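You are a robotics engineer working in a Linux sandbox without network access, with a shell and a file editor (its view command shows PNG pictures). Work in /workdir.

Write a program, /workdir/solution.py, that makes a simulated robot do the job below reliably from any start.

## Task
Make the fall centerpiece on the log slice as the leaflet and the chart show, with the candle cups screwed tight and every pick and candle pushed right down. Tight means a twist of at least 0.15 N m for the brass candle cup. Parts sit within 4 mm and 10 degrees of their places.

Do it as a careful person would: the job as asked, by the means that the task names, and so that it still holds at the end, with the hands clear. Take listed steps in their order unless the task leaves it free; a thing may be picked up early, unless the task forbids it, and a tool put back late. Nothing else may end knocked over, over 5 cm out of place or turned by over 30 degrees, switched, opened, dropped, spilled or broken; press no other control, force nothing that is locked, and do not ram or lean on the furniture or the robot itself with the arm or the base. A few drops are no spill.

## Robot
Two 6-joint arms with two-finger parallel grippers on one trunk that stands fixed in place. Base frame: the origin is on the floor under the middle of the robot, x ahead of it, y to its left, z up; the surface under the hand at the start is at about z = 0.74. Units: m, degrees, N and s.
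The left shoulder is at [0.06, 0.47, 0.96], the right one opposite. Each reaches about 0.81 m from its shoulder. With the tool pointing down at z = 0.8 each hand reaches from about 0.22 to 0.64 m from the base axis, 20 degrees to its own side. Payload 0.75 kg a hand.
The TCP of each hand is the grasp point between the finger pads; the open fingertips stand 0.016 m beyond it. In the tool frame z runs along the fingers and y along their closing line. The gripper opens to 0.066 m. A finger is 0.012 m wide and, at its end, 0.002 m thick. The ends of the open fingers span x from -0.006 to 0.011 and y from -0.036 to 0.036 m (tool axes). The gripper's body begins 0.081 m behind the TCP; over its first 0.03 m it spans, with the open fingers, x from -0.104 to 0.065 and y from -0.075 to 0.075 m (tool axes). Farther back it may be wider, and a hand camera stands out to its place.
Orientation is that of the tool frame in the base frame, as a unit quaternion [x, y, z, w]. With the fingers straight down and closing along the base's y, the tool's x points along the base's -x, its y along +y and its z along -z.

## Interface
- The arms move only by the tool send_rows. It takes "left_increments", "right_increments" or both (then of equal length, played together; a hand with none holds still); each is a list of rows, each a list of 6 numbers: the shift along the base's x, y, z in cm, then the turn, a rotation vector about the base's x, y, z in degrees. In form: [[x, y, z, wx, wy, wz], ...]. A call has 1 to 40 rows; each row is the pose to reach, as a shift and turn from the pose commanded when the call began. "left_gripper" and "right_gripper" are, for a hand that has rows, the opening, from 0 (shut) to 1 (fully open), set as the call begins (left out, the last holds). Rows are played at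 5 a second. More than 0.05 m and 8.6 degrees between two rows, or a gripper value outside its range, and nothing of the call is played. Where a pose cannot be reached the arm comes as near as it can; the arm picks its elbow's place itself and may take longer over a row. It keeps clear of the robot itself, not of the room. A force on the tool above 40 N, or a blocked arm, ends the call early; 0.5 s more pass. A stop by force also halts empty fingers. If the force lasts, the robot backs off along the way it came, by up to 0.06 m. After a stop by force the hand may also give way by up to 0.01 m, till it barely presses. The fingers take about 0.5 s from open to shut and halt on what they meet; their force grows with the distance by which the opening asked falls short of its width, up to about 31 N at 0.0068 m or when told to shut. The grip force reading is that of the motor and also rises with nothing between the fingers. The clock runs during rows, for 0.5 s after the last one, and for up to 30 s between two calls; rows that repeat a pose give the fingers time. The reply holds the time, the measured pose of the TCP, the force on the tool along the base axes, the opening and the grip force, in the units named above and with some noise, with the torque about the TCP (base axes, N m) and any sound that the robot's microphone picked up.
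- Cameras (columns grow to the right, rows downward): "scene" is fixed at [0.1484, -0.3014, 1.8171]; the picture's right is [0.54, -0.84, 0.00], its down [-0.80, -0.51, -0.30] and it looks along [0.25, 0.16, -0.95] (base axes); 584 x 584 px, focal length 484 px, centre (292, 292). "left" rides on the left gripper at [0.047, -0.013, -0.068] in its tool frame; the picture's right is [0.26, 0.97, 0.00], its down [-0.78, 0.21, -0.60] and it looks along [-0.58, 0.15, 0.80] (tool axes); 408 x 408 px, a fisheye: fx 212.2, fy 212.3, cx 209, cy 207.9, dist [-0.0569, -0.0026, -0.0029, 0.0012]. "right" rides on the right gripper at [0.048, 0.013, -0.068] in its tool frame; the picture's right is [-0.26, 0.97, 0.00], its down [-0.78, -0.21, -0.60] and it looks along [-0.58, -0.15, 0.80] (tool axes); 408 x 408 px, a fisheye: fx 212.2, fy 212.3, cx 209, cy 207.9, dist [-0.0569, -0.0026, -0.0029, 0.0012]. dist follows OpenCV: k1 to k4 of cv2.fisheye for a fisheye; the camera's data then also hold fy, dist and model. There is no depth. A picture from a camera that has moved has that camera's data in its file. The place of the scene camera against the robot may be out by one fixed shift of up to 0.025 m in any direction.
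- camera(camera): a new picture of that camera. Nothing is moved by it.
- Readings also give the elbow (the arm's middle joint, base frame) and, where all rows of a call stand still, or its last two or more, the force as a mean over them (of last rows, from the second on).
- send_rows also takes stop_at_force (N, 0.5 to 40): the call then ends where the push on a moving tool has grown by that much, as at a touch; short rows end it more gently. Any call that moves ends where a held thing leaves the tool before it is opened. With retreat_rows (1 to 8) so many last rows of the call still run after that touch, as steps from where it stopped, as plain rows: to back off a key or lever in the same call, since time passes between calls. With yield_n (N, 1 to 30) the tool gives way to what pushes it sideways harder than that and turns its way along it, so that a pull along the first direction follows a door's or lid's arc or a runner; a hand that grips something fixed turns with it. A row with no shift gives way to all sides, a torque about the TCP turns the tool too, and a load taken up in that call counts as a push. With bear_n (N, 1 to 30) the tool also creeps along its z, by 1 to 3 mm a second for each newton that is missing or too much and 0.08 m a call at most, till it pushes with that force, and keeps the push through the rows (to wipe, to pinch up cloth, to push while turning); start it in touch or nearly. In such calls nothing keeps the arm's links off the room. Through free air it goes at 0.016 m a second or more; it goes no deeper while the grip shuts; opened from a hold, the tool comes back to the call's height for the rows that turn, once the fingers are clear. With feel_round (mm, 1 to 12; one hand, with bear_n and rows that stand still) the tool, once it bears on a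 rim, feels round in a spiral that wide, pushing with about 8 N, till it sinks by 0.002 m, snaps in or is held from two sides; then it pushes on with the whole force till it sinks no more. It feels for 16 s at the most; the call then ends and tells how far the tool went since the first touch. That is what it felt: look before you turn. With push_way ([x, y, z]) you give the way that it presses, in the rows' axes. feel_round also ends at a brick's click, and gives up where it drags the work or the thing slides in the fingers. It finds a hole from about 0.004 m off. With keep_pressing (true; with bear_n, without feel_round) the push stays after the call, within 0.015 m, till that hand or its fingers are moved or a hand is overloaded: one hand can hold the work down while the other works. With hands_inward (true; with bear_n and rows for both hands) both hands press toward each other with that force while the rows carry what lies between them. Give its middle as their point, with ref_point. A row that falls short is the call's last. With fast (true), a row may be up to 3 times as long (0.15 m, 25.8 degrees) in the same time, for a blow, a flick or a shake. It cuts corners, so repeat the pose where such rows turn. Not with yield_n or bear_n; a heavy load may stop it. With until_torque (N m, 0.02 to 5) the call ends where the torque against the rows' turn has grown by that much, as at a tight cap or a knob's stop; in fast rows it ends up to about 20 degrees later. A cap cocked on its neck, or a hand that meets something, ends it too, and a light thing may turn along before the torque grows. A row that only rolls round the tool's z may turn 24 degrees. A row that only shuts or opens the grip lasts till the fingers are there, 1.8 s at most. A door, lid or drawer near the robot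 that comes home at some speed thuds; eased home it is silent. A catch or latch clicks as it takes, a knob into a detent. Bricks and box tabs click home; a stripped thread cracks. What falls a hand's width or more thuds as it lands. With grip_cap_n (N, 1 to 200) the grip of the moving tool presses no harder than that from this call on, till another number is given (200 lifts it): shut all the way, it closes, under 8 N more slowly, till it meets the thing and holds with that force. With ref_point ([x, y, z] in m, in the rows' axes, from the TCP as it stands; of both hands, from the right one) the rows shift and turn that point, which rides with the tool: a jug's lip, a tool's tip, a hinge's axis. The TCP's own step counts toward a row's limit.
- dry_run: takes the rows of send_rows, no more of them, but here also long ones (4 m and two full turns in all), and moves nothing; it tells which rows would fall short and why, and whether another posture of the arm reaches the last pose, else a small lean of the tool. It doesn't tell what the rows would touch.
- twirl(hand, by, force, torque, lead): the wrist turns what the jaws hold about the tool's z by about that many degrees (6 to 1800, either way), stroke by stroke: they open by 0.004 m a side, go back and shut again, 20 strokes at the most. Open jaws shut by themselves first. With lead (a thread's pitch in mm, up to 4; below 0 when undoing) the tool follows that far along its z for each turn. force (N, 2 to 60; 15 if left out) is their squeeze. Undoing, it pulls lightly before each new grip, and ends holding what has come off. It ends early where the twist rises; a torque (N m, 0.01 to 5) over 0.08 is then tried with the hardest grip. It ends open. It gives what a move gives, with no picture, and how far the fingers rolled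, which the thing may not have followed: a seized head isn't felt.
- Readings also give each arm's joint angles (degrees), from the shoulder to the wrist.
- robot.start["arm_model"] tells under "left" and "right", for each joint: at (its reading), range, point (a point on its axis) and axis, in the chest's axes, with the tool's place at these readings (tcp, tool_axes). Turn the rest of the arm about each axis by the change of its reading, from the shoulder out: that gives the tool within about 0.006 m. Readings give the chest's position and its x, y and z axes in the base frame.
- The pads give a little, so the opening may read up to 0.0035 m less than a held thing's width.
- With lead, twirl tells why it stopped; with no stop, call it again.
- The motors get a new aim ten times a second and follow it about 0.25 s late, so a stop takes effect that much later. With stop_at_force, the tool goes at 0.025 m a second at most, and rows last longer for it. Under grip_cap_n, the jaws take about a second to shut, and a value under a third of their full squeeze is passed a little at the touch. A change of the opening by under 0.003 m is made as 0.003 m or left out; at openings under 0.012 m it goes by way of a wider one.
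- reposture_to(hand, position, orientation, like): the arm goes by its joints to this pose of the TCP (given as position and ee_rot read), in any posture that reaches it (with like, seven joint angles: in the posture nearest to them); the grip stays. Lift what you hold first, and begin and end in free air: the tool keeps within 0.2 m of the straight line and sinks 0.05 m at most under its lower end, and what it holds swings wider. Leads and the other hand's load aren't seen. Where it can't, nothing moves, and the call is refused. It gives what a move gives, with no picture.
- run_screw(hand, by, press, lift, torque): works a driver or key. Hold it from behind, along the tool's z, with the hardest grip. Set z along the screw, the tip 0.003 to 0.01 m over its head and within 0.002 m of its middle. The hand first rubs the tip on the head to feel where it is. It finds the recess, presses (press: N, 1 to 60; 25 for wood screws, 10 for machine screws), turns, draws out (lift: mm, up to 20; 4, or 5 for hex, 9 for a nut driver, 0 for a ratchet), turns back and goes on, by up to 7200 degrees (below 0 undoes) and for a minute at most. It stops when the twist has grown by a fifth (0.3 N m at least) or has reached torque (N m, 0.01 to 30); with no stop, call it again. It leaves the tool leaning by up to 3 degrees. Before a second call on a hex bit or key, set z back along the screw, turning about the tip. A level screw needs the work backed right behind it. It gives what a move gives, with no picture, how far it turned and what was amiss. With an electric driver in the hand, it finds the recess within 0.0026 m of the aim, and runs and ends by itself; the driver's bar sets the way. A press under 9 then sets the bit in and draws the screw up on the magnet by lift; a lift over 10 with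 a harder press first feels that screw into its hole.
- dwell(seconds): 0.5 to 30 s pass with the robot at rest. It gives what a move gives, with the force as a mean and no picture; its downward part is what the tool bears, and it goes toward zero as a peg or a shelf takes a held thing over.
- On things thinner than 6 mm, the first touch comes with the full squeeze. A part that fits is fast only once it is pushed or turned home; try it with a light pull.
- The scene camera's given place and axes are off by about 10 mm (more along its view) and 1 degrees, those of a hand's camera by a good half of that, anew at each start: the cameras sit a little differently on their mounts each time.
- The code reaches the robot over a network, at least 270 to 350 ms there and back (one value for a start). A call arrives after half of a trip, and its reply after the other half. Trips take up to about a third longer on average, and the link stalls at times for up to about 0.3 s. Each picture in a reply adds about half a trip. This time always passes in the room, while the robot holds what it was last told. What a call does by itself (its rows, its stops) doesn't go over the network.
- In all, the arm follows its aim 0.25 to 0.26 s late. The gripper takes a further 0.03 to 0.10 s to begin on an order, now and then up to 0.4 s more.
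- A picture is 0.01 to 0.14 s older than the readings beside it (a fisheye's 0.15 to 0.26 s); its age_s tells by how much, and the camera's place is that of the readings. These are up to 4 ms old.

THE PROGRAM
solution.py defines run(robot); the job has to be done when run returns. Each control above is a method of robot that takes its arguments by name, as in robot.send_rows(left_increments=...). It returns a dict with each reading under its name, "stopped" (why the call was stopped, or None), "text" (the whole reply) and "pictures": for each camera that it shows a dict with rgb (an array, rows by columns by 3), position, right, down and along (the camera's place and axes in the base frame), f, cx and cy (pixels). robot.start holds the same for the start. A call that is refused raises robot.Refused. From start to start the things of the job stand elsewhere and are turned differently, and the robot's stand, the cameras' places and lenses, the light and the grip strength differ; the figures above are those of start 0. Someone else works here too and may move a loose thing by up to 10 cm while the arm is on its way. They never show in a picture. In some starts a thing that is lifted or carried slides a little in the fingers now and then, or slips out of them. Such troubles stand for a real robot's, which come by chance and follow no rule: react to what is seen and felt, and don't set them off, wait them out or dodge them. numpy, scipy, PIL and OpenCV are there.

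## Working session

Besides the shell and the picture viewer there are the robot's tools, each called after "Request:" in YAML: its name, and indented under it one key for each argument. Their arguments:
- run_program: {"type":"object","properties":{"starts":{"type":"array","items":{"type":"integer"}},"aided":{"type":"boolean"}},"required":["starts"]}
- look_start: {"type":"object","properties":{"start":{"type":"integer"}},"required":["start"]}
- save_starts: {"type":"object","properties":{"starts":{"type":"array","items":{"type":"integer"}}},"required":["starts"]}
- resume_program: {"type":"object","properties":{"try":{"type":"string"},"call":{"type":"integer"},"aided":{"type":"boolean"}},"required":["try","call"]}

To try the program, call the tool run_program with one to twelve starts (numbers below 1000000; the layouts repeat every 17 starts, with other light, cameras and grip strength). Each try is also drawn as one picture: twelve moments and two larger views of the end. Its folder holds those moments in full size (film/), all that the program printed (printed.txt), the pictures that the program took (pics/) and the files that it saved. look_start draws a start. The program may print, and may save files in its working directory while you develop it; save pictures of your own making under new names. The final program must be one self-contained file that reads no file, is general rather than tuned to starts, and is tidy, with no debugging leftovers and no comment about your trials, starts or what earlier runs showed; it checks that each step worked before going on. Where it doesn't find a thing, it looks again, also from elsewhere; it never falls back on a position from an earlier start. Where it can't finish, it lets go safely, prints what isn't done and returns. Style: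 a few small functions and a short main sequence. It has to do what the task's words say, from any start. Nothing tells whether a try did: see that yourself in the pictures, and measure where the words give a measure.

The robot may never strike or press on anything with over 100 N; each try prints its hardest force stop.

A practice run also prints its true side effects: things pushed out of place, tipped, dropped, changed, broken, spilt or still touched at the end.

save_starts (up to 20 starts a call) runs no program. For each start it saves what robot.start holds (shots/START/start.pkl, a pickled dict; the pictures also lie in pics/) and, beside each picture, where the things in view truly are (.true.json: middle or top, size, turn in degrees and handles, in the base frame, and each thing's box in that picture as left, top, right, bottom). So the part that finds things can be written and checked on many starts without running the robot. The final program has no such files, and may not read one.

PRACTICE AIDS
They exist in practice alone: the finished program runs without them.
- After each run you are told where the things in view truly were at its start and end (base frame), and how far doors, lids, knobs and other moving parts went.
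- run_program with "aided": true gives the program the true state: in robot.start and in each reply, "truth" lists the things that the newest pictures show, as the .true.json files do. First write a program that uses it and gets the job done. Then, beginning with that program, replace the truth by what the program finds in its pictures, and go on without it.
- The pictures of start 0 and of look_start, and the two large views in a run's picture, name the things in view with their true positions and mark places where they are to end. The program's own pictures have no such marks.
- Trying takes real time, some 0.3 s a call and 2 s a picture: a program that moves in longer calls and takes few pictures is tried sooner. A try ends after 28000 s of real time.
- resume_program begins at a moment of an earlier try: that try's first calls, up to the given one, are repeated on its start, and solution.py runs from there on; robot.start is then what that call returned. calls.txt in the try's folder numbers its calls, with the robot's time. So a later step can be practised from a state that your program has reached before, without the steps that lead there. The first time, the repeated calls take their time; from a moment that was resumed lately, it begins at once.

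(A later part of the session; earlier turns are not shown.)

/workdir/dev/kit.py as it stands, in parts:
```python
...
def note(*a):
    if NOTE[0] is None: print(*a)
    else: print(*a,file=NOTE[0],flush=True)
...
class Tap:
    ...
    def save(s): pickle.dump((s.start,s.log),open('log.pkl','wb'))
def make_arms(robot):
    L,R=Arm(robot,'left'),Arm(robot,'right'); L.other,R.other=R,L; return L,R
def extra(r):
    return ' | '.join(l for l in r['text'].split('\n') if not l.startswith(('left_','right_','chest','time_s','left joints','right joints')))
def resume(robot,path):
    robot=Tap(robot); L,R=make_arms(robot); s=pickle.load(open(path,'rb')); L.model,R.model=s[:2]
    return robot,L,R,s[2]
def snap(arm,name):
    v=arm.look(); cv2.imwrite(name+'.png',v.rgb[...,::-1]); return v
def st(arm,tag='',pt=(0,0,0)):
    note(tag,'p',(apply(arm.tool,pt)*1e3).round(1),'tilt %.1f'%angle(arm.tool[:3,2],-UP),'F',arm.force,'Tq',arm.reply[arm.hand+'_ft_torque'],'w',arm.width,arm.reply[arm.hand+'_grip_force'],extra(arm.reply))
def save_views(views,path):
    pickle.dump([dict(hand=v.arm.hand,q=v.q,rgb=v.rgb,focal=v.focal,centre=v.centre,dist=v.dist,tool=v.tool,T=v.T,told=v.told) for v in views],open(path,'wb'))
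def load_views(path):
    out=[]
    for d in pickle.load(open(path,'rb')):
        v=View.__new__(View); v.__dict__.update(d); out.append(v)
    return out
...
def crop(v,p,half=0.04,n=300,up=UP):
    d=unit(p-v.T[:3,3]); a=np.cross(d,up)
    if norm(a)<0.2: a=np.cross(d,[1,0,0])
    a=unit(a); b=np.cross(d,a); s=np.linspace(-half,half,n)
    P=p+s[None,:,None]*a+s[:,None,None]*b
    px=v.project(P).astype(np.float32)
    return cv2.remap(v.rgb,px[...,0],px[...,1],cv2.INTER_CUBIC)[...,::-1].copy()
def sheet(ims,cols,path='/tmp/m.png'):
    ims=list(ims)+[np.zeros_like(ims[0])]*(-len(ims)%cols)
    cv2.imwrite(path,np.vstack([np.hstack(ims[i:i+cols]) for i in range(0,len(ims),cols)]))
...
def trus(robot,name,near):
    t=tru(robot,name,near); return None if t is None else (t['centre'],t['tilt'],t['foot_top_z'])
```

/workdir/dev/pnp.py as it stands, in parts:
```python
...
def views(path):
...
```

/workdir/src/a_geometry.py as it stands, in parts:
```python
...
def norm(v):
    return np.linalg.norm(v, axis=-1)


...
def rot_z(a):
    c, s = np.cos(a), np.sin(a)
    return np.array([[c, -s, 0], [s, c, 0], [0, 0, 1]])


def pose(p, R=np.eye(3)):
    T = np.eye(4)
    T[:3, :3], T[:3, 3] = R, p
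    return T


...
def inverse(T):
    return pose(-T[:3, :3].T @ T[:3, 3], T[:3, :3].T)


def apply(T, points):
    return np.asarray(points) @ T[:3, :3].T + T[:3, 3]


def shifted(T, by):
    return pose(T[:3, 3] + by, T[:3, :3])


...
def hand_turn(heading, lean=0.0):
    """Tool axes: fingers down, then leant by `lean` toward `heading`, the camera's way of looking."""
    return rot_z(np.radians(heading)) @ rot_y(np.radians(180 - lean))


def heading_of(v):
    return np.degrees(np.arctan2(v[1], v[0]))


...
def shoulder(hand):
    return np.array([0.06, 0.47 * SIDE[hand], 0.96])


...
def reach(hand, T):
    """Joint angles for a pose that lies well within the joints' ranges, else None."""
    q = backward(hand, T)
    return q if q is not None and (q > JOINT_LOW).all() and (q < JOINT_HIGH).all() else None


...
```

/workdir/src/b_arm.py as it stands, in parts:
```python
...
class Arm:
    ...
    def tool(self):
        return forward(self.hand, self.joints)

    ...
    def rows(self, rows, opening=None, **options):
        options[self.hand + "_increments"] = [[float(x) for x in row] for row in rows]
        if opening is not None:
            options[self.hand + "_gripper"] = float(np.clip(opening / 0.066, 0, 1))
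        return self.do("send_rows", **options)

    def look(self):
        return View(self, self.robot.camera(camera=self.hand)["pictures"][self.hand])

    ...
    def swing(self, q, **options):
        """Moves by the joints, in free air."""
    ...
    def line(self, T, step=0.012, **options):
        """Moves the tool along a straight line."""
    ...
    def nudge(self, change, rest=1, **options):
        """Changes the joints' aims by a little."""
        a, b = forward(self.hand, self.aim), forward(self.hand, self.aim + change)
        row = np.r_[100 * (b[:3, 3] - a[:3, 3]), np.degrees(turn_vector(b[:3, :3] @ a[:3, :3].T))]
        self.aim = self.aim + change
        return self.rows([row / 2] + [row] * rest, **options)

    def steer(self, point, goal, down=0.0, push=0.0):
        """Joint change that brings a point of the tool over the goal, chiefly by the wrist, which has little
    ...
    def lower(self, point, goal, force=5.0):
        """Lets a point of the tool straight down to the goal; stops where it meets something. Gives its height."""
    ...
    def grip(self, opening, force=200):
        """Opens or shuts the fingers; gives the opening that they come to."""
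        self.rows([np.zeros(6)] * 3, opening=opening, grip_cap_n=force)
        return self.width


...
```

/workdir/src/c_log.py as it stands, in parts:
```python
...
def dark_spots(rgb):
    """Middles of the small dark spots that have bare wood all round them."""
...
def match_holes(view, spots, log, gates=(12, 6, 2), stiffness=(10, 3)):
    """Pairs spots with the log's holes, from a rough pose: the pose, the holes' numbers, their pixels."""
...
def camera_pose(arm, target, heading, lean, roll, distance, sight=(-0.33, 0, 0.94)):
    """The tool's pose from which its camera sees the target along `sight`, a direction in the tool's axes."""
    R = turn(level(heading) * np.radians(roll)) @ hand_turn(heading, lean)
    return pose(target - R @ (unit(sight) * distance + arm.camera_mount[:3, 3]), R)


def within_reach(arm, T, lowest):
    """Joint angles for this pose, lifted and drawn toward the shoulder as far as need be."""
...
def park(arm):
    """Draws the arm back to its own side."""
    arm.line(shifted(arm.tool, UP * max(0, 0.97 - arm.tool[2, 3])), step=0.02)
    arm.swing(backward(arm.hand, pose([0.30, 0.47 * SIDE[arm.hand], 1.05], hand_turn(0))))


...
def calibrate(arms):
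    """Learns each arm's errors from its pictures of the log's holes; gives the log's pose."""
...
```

Request:
resume_program:
  try: "006_start0"
  call: 74
  aided: true

```text
start 0: the program ran to its end; ended at 430 s after 127 calls; force stops 0; side effects: none; picture: runs/020_start0/film.png
truly, at the start (base frame, m): drilled log slice middle [0.369, -0.123, 0.76], turned -94.0 degrees; green hydrangea pick middle [0.4, -0.348, 0.783], turned -90.0 degrees; orange pumpkin pick middle [0.4, -0.42, 0.782], turned -43.0 degrees; red rose pick middle [0.398, -0.492, 0.777], turned 4.0 degrees; pine cone pick middle [0.327, -0.347, 0.787], turned 51.0 degrees; orange pumpkin pick middle [0.287, -0.5, 0.774], turned 1.0 degrees; white rose pick middle [0.329, -0.421, 0.777], turned 145.0 degrees; white rose pick middle [0.33, 0.098, 0.777], turned -168.0 degrees; orange pumpkin pick middle [0.508, 0.307, 0.774], turned 43.0 degrees; pine cone pick middle [0.4, 0.097, 0.787], turned -74.0 degrees; red rose pick middle [0.241, 0.294, 0.753], turned 104.0 degrees; orange pumpkin pick middle [0.328, 0.17, 0.782], turned 20.0 degrees; green hydrangea pick middle [0.4, 0.17, 0.783], turned 67.0 degrees; little chalk sign middle [0.471, 0.17, 0.782], turned -90.0 degrees; yellow taper candle middle [0.472, -0.42, 0.807], turned -90.0 degrees; yellow taper candle middle [0.472, 0.098, 0.807], turned -90.0 degrees
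truly, at the end (base frame, m): drilled log slice middle [0.369, -0.123, 0.76], turned -94.0 degrees; green hydrangea pick middle [0.4, -0.348, 0.783], turned -90.0 degrees; red rose pick middle [0.398, -0.492, 0.777], turned 4.0 degrees; pine cone pick middle [0.327, -0.347, 0.787], turned 51.0 degrees; orange pumpkin pick middle [0.287, -0.5, 0.774], turned 1.0 degrees; white rose pick middle [0.33, 0.098, 0.777], turned -168.0 degrees; orange pumpkin pick middle [0.508, 0.307, 0.774], turned 43.0 degrees; pine cone pick middle [0.4, 0.097, 0.787], turned -74.0 degrees; red rose pick middle [0.241, 0.294, 0.753], turned 104.0 degrees; orange pumpkin pick middle [0.328, 0.17, 0.782], turned 20.0 degrees; green hydrangea pick middle [0.4, 0.17, 0.783], turned 67.0 degrees; little chalk sign middle [0.471, 0.17, 0.782], turned -90.0 degrees; yellow taper candle middle [0.472, -0.42, 0.807], turned -90.0 degrees; yellow taper candle middle [0.472, 0.098, 0.807], turned -90.0 degrees; yellow taper candle middle [0.472, 0.242, 0.807], turned -90.0 degrees; brass candle cup middle [0.227, 0.129, 0.757], turned 148.0 degrees
```

```bash
cd /workdir; cat runs/020_start0/notes.txt | tr -s ' ' | cut -c1-600
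```

```text
LEFT 60 0 [-47. 22. 104. -83. 37. 107.] 
 right 60 0 0.01 gap 0.010 [-2.1 -1.8 1.3] 
 right 60 90 0.01 gap 0.010 [-1.2 -1.8 1. ] 
 right 45 0 0.01 gap 0.007 [-1.3 -3.5 0.9] 
 right 30 0 0.01 gap 0.011 [-0.7 -1.5 0.2] 
 right 80 0 0.01 gap 0.010 [-1.1 -1.7 1.4] 
LEFT 80 0 [ -45. 28. 110. -117. 52. 141.] 
 right 60 0 0.01 gap 0.010 [-1.4 -2.2 0.9] 
 right 60 90 0.01 gap 0.012 [-1.9 -2.2 0.1] 
 right 45 0 0.01 gap 0.007 [-2.1 -1.8 0.1] 
 right 30 0 0.01 gap 0.010 [-1.4 -2.3 -1.1] 
 right 80 0 0.01 gap 0.010 [-2. -2.8 1. ] 
LEFT 60 180 [-47. 22. 103. -79. 36. -76.] 
 right 60 0 0.01 gap 0.010 [-1.5 -1.7 0.5] 
 right 60 90 0.01 gap 0.009 [-2.3 -2.2 1. ] 
 right 45 0 0.01 gap 0.007 [-2.4 -2.1 0.5] 
 right 30 0 0.01 gap 0.012 [-2. -1. 0.9] 
 right 80 0 0.01 gap 0.010 [-2.3 -1.9 1. ] 
```

```bash
cd /workdir; tail -3 runs/014_start0/calls.txt | cut -c1-150; cat > solution.py <<'E'
import sys,re; sys.path.insert(0,'/workdir/dev')
from kit import *
def run(robot):
    robot,L,R,log=resume(robot,'/workdir/runs/006_start0/state.pkl'); views=[]
    def relog():
        nonlocal log
        R.swing(within_reach(R,camera_pose(R,log[:3,3],40,0,0,0.2),0.9),rest=3); v=R.look(); views.append(v); lg,h,_=match_holes(v,dark_spots(v.rgb),log); log=pose(np.r_[lg[:2,3],0.78],rot_z(np.radians(heading_of(lg[:3,0])))); note('log',len(h),log[:3,3],heading_of(log[:3,0]))
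    def stroke(by,tq):
        n=int(abs(by)/4)+1; a=heading_of(R.tool[:3,1]); rows=[[0,0,0,0,0,-by*(i+1)/n] for i in range(n)]
        r=R.rows(rows,until_torque=tq); R.aim=R.q.copy(); note('  stroke',by,tq,'turned %.1f'%((a-heading_of(R.tool[:3,1])+180)%360-180),(R.tool[:3,3]*1e3).round(1),R.force,r['right_ft_torque'],extra(r))
    try:
        R.line(shifted(R.tool,UP*0.05)); relog(); stud=apply(log,[-0.021,-0.0364,0])
        T=pose(stud+UP*0.026,hand_turn(0)); R.swing(reach('right',shifted(T,UP*0.06)),opening=0.045); R.line(shifted(T,UP*0.006)); R.lower(np.zeros(3),T[:3,3]); R.grip(0); st(R,'grip')
        for tq in (0.05,0.05,0.05,0.05,0.1,0.1): stroke(-12,tq)
        stroke(-60,0.4)
        stroke(120,0.1); stroke(20,0.1); stroke(20,0.1); stroke(20,0.2)
        R.grip(0.045); st(R,'open'); R.line(shifted(R.tool,UP*0.06)); relog(); stud=apply(log,[-0.021,-0.0364,0])
        g=np.array([0.472,-0.42,0.825]); T=pose(g,hand_turn(45)); R.swing(reach('right',shifted(T,UP*0.12)),opening=0.045,rest=3); views.append(snap(R,'c0'))
        R.line(shifted(T,UP*0.006)); R.lower(np.zeros(3),g); R.grip(0,15); st(R,'grip'); tip=apply(inverse(R.tool),[0.472,-0.42,0.748])
        R.line(shifted(T,UP*0.12),rest=3); views.append(snap(R,'c1')); note(trus(robot,'candle',R.tool[:3,3]),apply(R.tool,tip)); 
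        Rm=hand_turn(45); T=pose(stud+UP*0.036-Rm@tip,Rm); R.swing(reach('right',shifted(T,UP*0.06))); R.line(shifted(T,UP*0.012)); R.lower(tip,stud+UP*0.04); views.append(snap(L,'c2')); note(stud,trus(robot,'candle',R.tool[:3,3]))
        R.lower(tip,stud); st(R,'touch',tip); note('CALL',robot.n)
        for i in range(12):
            R.nudge(R.steer(tip,stud,push=3.0),rest=2); note('   push',((apply(R.tool,tip)-stud)*1e3).round(1),R.force,R.width,extra(R.reply))
            if R.force[2]>28: break
        views.append(snap(L,'c3')); note(trus(robot,'candle',R.tool[:3,3]))
        R.nudge(R.steer(tip,apply(R.tool,tip),push=-R.force[2])); R.grip(0.045); R.line(shifted(R.tool,UP*0.08),rest=3); views.append(snap(L,'c4')); note(trus(robot,'candle',stud+UP*0.07))
        save_views(views,'views.pkl')
    finally: robot.save()
E
```

```text
111 360.2 s send_rows
112 360.6 s camera
113 361.1 s camera
```

Request:
resume_program:
  try: "014_start0"
  call: 113
  aided: true

```text
start 0: the program ran to its end; ended at 487 s after 68 calls; force stops 0; side effects: none; picture: runs/021_start0/film.png
truly, at the start (base frame, m): drilled log slice middle [0.369, -0.123, 0.76], turned -94.0 degrees; green hydrangea pick middle [0.4, -0.348, 0.783], turned -90.0 degrees; orange pumpkin pick middle [0.4, -0.42, 0.782], turned -43.0 degrees; red rose pick middle [0.398, -0.492, 0.777], turned 4.0 degrees; pine cone pick middle [0.327, -0.347, 0.787], turned 51.0 degrees; orange pumpkin pick middle [0.287, -0.5, 0.774], turned 1.0 degrees; white rose pick middle [0.329, -0.421, 0.777], turned 145.0 degrees; white rose pick middle [0.33, 0.098, 0.777], turned -168.0 degrees; orange pumpkin pick middle [0.508, 0.307, 0.774], turned 43.0 degrees; pine cone pick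 middle [0.4, 0.097, 0.787], turned -74.0 degrees; red rose pick middle [0.241, 0.294, 0.753], turned 104.0 degrees; orange pumpkin pick middle [0.328, 0.17, 0.782], turned 20.0 degrees; green hydrangea pick middle [0.4, 0.17, 0.783], turned 67.0 degrees; little chalk sign middle [0.471, 0.17, 0.782], turned -90.0 degrees; yellow taper candle middle [0.472, -0.42, 0.807], turned -90.0 degrees; yellow taper candle middle [0.472, 0.098, 0.807], turned -90.0 degrees
truly, at the end (base frame, m): drilled log slice middle [0.365, -0.124, 0.76], turned -95.0 degrees; green hydrangea pick middle [0.4, -0.348, 0.783], turned -90.0 degrees; orange pumpkin pick middle [0.4, -0.42, 0.782], turned -43.0 degrees; red rose pick middle [0.398, -0.492, 0.777], turned 4.0 degrees; pine cone pick middle [0.327, -0.347, 0.787], turned 51.0 degrees; orange pumpkin pick middle [0.287, -0.5, 0.774], turned 1.0 degrees; white rose pick middle [0.329, -0.421, 0.777], turned 145.0 degrees; white rose pick middle [0.33, 0.098, 0.777], turned -168.0 degrees; orange pumpkin pick middle [0.508, 0.307, 0.774], turned 43.0 degrees; pine cone pick middle [0.4, 0.097, 0.787], turned -74.0 degrees; red rose pick middle [0.241, 0.294, 0.753], turned 104.0 degrees; orange pumpkin pick middle [0.328, 0.17, 0.782], turned 20.0 degrees; green hydrangea pick middle [0.4, 0.17, 0.783], turned 67.0 degrees; little chalk sign middle [0.471, 0.17, 0.782], turned -90.0 degrees; yellow taper candle middle [0.299, -0.202, 0.796], turned -20.0 degrees; yellow taper candle middle [0.472, 0.098, 0.807], turned -90.0 degrees
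```

```bash
cd /workdir; cat runs/021_start0/notes.txt | tr -s ' ' | cut -c1-300;  cat > /tmp/g.py <<'E'
import sys; sys.path.insert(0,'/workdir/dev')
from kit import *
V=load_views('runs/021_start0/views.pkl')
sheet([cv2.resize(v.rgb[...,::-1],(400,400)) for v in V[2:4]]+[crop(v,np.array([0.342,-0.157,0.85]),0.09,400) for v in V[4:]],5)
E
python3 /tmp/g.py
```

```text
log 11 [ 0.3656 -0.1218 0.78 ] -4.581464204924009
grip p [ 341.6 -156. 805. ] tilt 0.6 F [-0.1 -0.3 4.2] Tq [-0.06, 0.07, -0.02] w 0.0272 30.9 
 [11 stopped: stopped in row 2 (right hand): the torque grew by the amount asked; the commanded pose is now the measured one]
 stroke -12 0.05 turned -0.9 [ 341.1 -155.9 805. ] [-0.3 -0.8 -1.4] [0.01, -0.08, 0.08] stopped in row 2 (right hand): the torque grew by the amount asked; the commanded pose is now the measured one
 [12 stopped: stopped in row 3 (right hand): the torque grew by the amount asked; the commanded pose is now the measured one]
 stroke -12 0.05 turned -1.1 [ 340.7 -156.1 805.2] [-0.6 -0.5 -1.8] [0.07, -0.05, 0.2] stopped in row 3 (right hand): the torque grew by the amount asked; the commanded pose is now the measured one
 [13 stopped: stopped in row 3 (right hand): the torque grew by the amount asked; the commanded pose is now the measured one]
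 stroke -12 0.05 turned -1.5 [ 340.5 -156.1 805.2] [-0.8 1.3 -0.7] [-0.01, -0.07, 0.17] stopped in row 3 (right hand): the torque grew by the amount asked; the commanded pose is now the measured one
 [14 stopped: stopped in row 3 (right hand): the torque grew by the amount asked; the commanded pose is now the measured one]
 stroke -12 0.05 turned -1.5 [ 340.5 -156.1 805.2] [ 0.5 0.4 -0.6] [-0.02, -0.08, 0.22] stopped in row 3 (right hand): the torque grew by the amount asked; the commanded pose is now the measured one
 stroke -12 0.1 turned -10.7 [ 340.5 -156.3 805.2] [0.7 0.1 3.6] [-0.23, 0.04, -0.11] 
 stroke -12 0.1 turned -12.0 [ 340.6 -156.5 805.2] [-0.1 0.5 3.6] [-0.19, 0.06, -0.05] 
 stroke -60 0.4 turned -60.3 [ 341.4 -157.2 805.3] [ 0.5 -1. -2.7] [-0.13, -0.24, -0.02] 
 [18 stopped: stopped in row 22 (right hand): the torque grew by the amount asked; the commanded pose is now the measured one]
 stroke 120 0.1 turned 79.9 [ 340.4 -156.1 805.2] [ 0.3 0.1 -3. ] [-0.06, -0.11, -0.14] stopped in row 22 (right hand): the torque grew by the amount asked; the commanded pose is now the measured one
 [19 stopped: stopped in row 3 (right hand): the torque grew by the amount asked; the commanded pose is now the measured one]
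 stroke 20 0.1 turned 4.5 [ 340.3 -156.1 805.2] [-0.1 1.2 -1.3] [-0.16, -0.09, -0.17] stopped in row 3 (right hand): the torque grew by the amount asked; the commanded pose is now the measured one
 [20 stopped: stopped in row 3 (right hand): the torque grew by the amount asked; the commanded pose is now the measured one]
 stroke 20 0.1 turned 2.4 [ 340.1 -156. 805.2] [ 1.2 0.7 -1.2] [-0.11, -0.09, -0.21] stopped in row 3 (right hand): the torque grew by the amount asked; the commanded pose is now the measured one
 [21 stopped: stopped in row 4 (right hand): the torque grew by the amount asked; the commanded pose is now the measured one]
 stroke 20 0.2 turned 6.3 [ 339.9 -155.9 805.2] [-1.1 0. -1.1] [-0.04, -0.03, -0.23] stopped in row 4 (right hand): the torque grew by the amount asked; the commanded pose is now the measured one
open p [ 340.6 -156. 805.2] tilt 0.4 F [-0.2 0.4 -0.5] Tq [-0.03, -0.02, 0.0] w 0.0447 0.0 
log 10 [ 0.3654 -0.1218 0.78 ] -4.553804957841778
grip p [ 471. -420.2 822.9] tilt 0.4 F [1. 0.3 4.3] Tq [-0.02, 0.1, 0.01] w 0.0192 13.4 
([0.474, -0.42, 0.925], 0, [0.866, 0.985]) [ 0.4716 -0.4202 0.8656]
[ 0.3415 -0.1564 0.78 ] ([0.343, -0.155, 0.88], 1, [0.82, 0.939])
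touch p [ 342.2 -156.3 805.3] tilt 0.3 F [-0.7 -0.5 8.2] Tq [-0.04, 0.14, 0.0] w 0.0192 13.5 
CALL 51
 push [ 1.3 0.6 25.2] [1. 0.2 8.9] 0.0192 
 push [ 1.3 0.5 25.2] [ 1.4 0.2 11. ] 0.0192 
 push [ 0.3 -1.1 25.1] [ 0.9 0.3 11.5] 0.0192 
 push [-1.7 -2.6 23.9] [-0.9 -1.3 14.3] 0.0194 
 push [-2.2 -3.3 21.9] [-0.8 -2. 15. ] 0.0194 
 push [-1.1 -1.6 19.5] [ 0.6 -1.4 15.7] 0.0194 
 push [-2.1 -2.9 16.6] [ 0.2 -1.5 16.1] 0.0195 
 push [-3.4 -4.1 13.5] [-2. -1.2 16.6] 0.0196 
 push [-4.1 -4.7 9.3] [-1.5 -3.2 15.5] 0.0195 
 push [-3.5 -3.9 6.1] [-0.3 -2.2 15.9] 0.0195 
 push [-2.1 -3. 3.8] [-0.9 -2.7 15.5] 0.0194 
 push [-1.6 -2.3 1.1] [-0.8 -2.4 16.8] 0.0194 
([0.339, -0.16, 0.865], 8, [0.804, 0.926])
None
```

View /tmp/m.png

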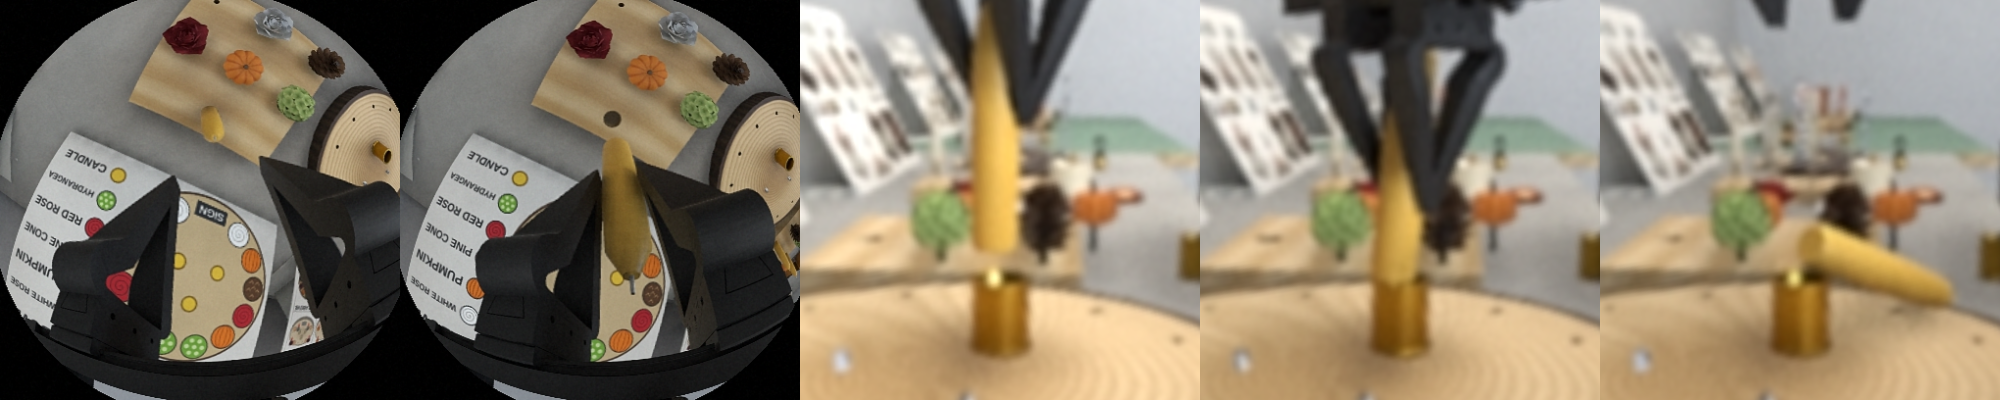

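```bash
cd /workdir; cat > solution.py <<'E'
import sys,re; sys.path.insert(0,'/workdir/dev')
from kit import *
def run(robot):
    robot,L,R,log=resume(robot,'/workdir/runs/006_start0/state.pkl'); views=[]
    try:
        stud=np.array([0.3415,-0.1564,0.78]); tip=apply(inverse(R.tool),[0.3422,-0.1563,0.8133]); log=pose([0.3654,-0.1218,0.78],rot_z(np.radians(-4.55)))
        R.grip(0); R.line(shifted(R.tool,UP*0.008)); R.lower(tip,stud,force=2); st(R,'touch',tip)
        r=R.rows([np.zeros(6)]*2,bear_n=6,feel_round=5,push_way=[0,0,-1]); R.aim=R.q.copy(); st(R,'feel',tip); note(r['time_s']); R.look(); note(trus(robot,'candle',R.tool[:3,3]))
        g=apply(R.tool,tip)
        for i in range(14):
            R.nudge(R.steer(tip,g,push=3.0),rest=2); note('   push',((apply(R.tool,tip)-stud)*1e3).round(1),R.force,R.width,extra(R.reply))
            if R.force[2]>26: break
        views.append(snap(L,'c3')); note(trus(robot,'candle',R.tool[:3,3]))
        R.nudge(R.steer(tip,apply(R.tool,tip),push=-R.force[2]))
        for i in range(8):
            R.nudge(R.steer(tip,g,down=-0.002),rest=2); note('   pull',((apply(R.tool,tip)-stud)*1e3).round(1),R.force,R.width,extra(R.reply))
        R.lower(tip,np.r_[g[:2],0.78],force=8); R.grip(0.045); R.line(shifted(R.tool,UP*0.08),rest=3); views.append(snap(L,'c4')); note(trus(robot,'candle',stud+UP*0.07))
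        # a soft pick, off its hole
        for name,p,h,hole,f in (('hydr',(0.4,-0.348),0.047,4,10),('red',(0.398,-0.492),0.045,3,10),('white',(0.329,-0.421),0.045,1,6)):
            note('=====',name,robot.n)
            g=np.r_[p,0.748+h]; T=pose(g,hand_turn(45)); R.line(shifted(R.tool,UP*0.05)); R.swing(reach('right',shifted(T,UP*0.12)),opening=0.064,rest=3)
            R.line(shifted(T,UP*0.006)); R.lower(np.zeros(3),g); R.grip(0,f); st(R,'grip'); R.grip(0,f); st(R,'grip'); tip=apply(inverse(R.tool),np.r_[p,0.756])
            R.line(shifted(T,UP*0.12),rest=3); views.append(snap(R,name+'1')); note(trus(robot,name,R.tool[:3,3]),apply(R.tool,tip))
            H=apply(log,HOLES[hole]); Rm=hand_turn(heading_of(H-log[:3,3])+90); T=pose(H-Rm@tip,Rm); R.swing(reach('right',shifted(T,UP*0.07))); R.line(shifted(T,UP*0.008)); R.lower(tip,H+[0.003,0,-0.03],force=2.5); st(R,'touch',tip); R.look(); note(H,trus(robot,name,R.tool[:3,3]))
            r=R.rows([np.zeros(6)]*2,bear_n=4,feel_round=6,push_way=[0,0,-1]); R.aim=R.q.copy(); st(R,'feel',tip); note(r['time_s']); views.append(snap(R,name+'2')); note(trus(robot,name,R.tool[:3,3]))
            R.grip(0.06); R.line(shifted(R.tool,UP*0.07),rest=3); views.append(snap(R,name+'5')); note('released',trus(robot,name,H+UP*0.02))
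        save_views(views,'views.pkl')
    finally: robot.save()
E
```

```text
(no output)
```

Request:
resume_program:
  try: "021_start0"
  call: 164
  aided: true

```text
start 0: the program ran to its end; ended at 729 s after 128 calls; force stops 0; side effects: none; picture: runs/022_start0/film.png
truly, at the start (base frame, m): drilled log slice middle [0.369, -0.123, 0.76], turned -94.0 degrees; green hydrangea pick middle [0.4, -0.348, 0.783], turned -90.0 degrees; orange pumpkin pick middle [0.4, -0.42, 0.782], turned -43.0 degrees; red rose pick middle [0.398, -0.492, 0.777], turned 4.0 degrees; pine cone pick middle [0.327, -0.347, 0.787], turned 51.0 degrees; orange pumpkin pick middle [0.287, -0.5, 0.774], turned 1.0 degrees; white rose pick middle [0.329, -0.421, 0.777], turned 145.0 degrees; white rose pick middle [0.33, 0.098, 0.777], turned -168.0 degrees; orange pumpkin pick middle [0.508, 0.307, 0.774], turned 43.0 degrees; pine cone pick middle [0.4, 0.097, 0.787], turned -74.0 degrees; red rose pick middle [0.241, 0.294, 0.753], turned 104.0 degrees; orange pumpkin pick middle [0.328, 0.17, 0.782], turned 20.0 degrees; green hydrangea pick middle [0.4, 0.17, 0.783], turned 67.0 degrees; little chalk sign middle [0.471, 0.17, 0.782], turned -90.0 degrees; yellow taper candle middle [0.472, -0.42, 0.807], turned -90.0 degrees; yellow taper candle middle [0.472, 0.098, 0.807], turned -90.0 degrees
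truly, at the end (base frame, m): drilled log slice middle [0.365, -0.124, 0.76], turned -95.0 degrees; green hydrangea pick middle [0.439, -0.106, 0.797], turned -10.0 degrees; orange pumpkin pick middle [0.4, -0.42, 0.782], turned -43.0 degrees; red rose pick middle [0.292, -0.298, 0.769], turned 171.0 degrees; pine cone pick middle [0.327, -0.347, 0.787], turned 51.0 degrees; orange pumpkin pick middle [0.287, -0.5, 0.774], turned 1.0 degrees; white rose pick middle [0.272, -0.205, 0.784], turned 45.0 degrees; white rose pick middle [0.33, 0.098, 0.777], turned -168.0 degrees; orange pumpkin pick middle [0.508, 0.307, 0.774], turned 43.0 degrees; pine cone pick middle [0.4, 0.097, 0.787], turned -74.0 degrees; red rose pick middle [0.241, 0.294, 0.753], turned 104.0 degrees; orange pumpkin pick middle [0.328, 0.17, 0.782], turned 20.0 degrees; green hydrangea pick middle [0.4, 0.17, 0.783], turned 67.0 degrees; little chalk sign middle [0.471, 0.17, 0.782], turned -90.0 degrees; yellow taper candle middle [0.341, -0.158, 0.844], turned -78.0 degrees; yellow taper candle middle [0.472, 0.098, 0.807], turned -90.0 degrees
```

```bash
cd /workdir; cat runs/022_start0/notes.txt | tr -s ' ' | cut -c1-400
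```

```text
touch p [ 341.1 -155.7 813.2] tilt 0.4 F [ 0.4 -1.1 5.2] Tq [-0.09, 0.03, -0.03] w 0.0189 30.8 
feel p [ 339.9 -158.6 791. ] tilt 2.7 F [ 2.3 -0.3 3.2] Tq [0.08, -0.16, 0.02] w 0.019 31.6 the right tool went since the first touch: [-0.0044, -0.0033, -0.0223]
492.4
([0.34, -0.158, 0.844], 2, [0.784, 0.904])
 push [-1.6 -2.2 11. ] [1.9 0.5 9.3] 0.019 
 push [-1.7 -2.2 11. ] [3. 0.3 9.8] 0.019 
 push [-1.7 -2.3 11. ] [ 2.3 -0.8 12.1] 0.019 
 push [-1.6 -2.4 11. ] [ 3.2 -1.3 16.9] 0.019 
 push [-1.6 -2.4 11. ] [ 2.6 -1.6 18.9] 0.019 
 push [-1.6 -2.4 11. ] [ 2.8 -0.9 23.1] 0.019 
 push [-1.6 -2.5 10.9] [ 3. -1.5 24. ] 0.019 
 push [-1.5 -2.6 10.9] [ 3.9 -1.7 27.1] 0.019 
([0.339, -0.158, 0.844], 2, [0.784, 0.904])
 pull [-2.2 -3.1 11.2] [ 2.8 -0.8 -2.3] 0.0189 
 pull [-2. -3.2 11.3] [ 1.9 0.6 -2.6] 0.0189 
 pull [-2.3 -3.3 11.5] [ 3.3 0.3 -3.3] 0.0189 
 pull [-2.4 -3.3 11.7] [ 3.4 0. -1.7] 0.0189 
 pull [-2.9 -3.3 12.3] [ 3.1 -0.5 -3.6] 0.019 
 pull [-3. -3.4 13.1] [ 3.1 -0.3 -3. ] 0.019 
 pull [-3.4 -3.5 14.9] [ 1.8 0.1 -3.3] 0.019 
 pull [-3.2 -3.8 17. ] [ 2.4 -0.4 -2.3] 0.019 
([0.341, -0.158, 0.844], 0, [0.784, 0.903])
===== hydr 49
grip p [ 399. -348.7 792.5] tilt 1.5 F [ 0.3 -0.2 7.5] Tq [-0.03, -0.04, -0.04] w 0.0338 6.4 
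grip p [ 399.2 -348.6 792.8] tilt 1.6 F [ 0. -0.3 7.3] Tq [0.0, -0.03, 0.0] w 0.0263 6.2 
([0.401, -0.348, 0.906], 1, [0.871, 0.941]) [ 0.3991 -0.3493 0.8794]
touch p [ 407. -235.3 780.4] tilt 1.1 F [1.1 1. 4.8] Tq [0.01, 0.02, -0.01] w 0.0217 8.2 
[ 0.4028 -0.2358 0.78 ] ([0.409, -0.236, 0.807], 2, [0.771, 0.842])
feel p [ 403.7 -224.8 778.2] tilt 1.2 F [-2.8 -2.9 5.9] Tq [-0.09, 0.03, -0.05] w 0.0213 8.2 the right tool went since the first touch: [-0.0032, 0.0108, -0.0021]
601.3
([0.406, -0.225, 0.807], 0, [0.772, 0.842])
released None
===== red 77
grip p [ 397.1 -491.8 791.8] tilt 0.9 F [-0.8 -0.3 5.1] Tq [0.06, -0.01, -0.01] w 0.0359 5.9 
grip p [ 396.8 -491.9 792.1] tilt 0.8 F [-0.7 -0.6 3. ] Tq [0.06, -0.01, -0.01] w 0.0284 7.0 
([0.401, -0.493, 0.9], 3, [0.87, 0.931]) [ 0.3996 -0.4924 0.8794]
touch p [ 349.6 -240.4 779.6] tilt 0.5 F [-0.7 -0.4 5.9] Tq [0.02, -0.02, 0.02] w 0.0221 8.4 
[ 0.3471 -0.2404 0.78 ] ([0.352, -0.244, 0.801], 5, [0.769, 0.833])
feel p [ 345.4 -238.1 770.6] tilt 1.2 F [-6.3 -7.2 7.4] Tq [0.48, -0.06, 0.07] w 0.0192 7.9 the right tool went since the first touch: [-0.0038, 0.0027, -0.009]
670.1
([0.347, -0.245, 0.8], 16, [0.763, 0.837])
released None
===== white 106
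grip p [ 329.3 -420.1 791.6] tilt 0.8 F [-0.5 0.5 5.4] Tq [0.05, 0.01, 0.0] w 0.0353 6.9 
grip p [ 329.7 -420.1 791.5] tilt 0.7 F [ 1.1 -1.3 3.8] Tq [-0.11, -0.01, -0.02] w 0.0314 4.0 
([0.331, -0.421, 0.9], 1, [0.87, 0.93]) [ 0.3288 -0.4219 0.8787]
touch p [ 260.2 -177.5 780.1] tilt 0.7 F [-1. -0.8 3.3] Tq [-0.03, 0.03, -0.04] w 0.0269 3.9 
[ 0.2589 -0.1771 0.78 ] ([0.262, -0.183, 0.801], 3, [0.77, 0.831])
 [124 stopped: stopped in row 2 (right hand): it sank and bears again, or is held from two sides; the commanded pose is now the measured one]
feel p [ 266. -189. 770.] tilt 0.3 F [0.1 0.1 1.8] Tq [-0.02, 0.0, -0.02] w 0.0251 3.6 the right tool went since the first touch: [0.0051, -0.0117, -0.0101] | stopped in row 2 (right hand): it sank and bears again, or is held from two sides; the commanded pose is now the measured one
723.1
([0.262, -0.189, 0.8], 16, [0.764, 0.836])
released ([0.272, -0.205, 0.784], 66, [0.744, 0.824])
```

```bash
cd /workdir; cat > src/d_survey.py <<'E'
# ------------------------------------------------------------------ survey

def sweep(arm, log):
    """Pictures of the table on this arm's side of the log, from a grid of places above it."""
    views, side = [], SIDE[arm.hand]
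    for row, y in enumerate((0.10, 0.22, 0.34, 0.46)):
        for x in (-0.15, -0.05, 0.05, 0.15)[::(-1) ** row]:
            target = np.r_[log[:2, 3] + [x, y * side], TABLE_Z]
            outward = target - shoulder(arm.hand)
            lean = np.clip(90 * (norm(outward[:2]) - 0.38), -12, 25)
            q = within_reach(arm, camera_pose(arm, target, heading_of(outward), lean, 0, 0.33, (-0.15, 0, 1)), 1.0)
            if q is not None:
                arm.swing(q, rest=3)
                views.append(arm.look())
    return views
E
cat > solution.py <<'E'
import sys,re; sys.path.insert(0,'/workdir/dev')
from kit import *
def run(robot):
    robot=Tap(robot); L,R=make_arms(robot)
    try:
        log=calibrate([L,R]); pickle.dump((L.model,R.model,log),open('state.pkl','wb')); note('CALL',robot.n)
        views=sweep(R,log); park(R); views+=sweep(L,log); park(L)
        save_views(views,'views.pkl'); note('END',robot.n)
    finally: robot.save()
E
```

```text
(no output)
```

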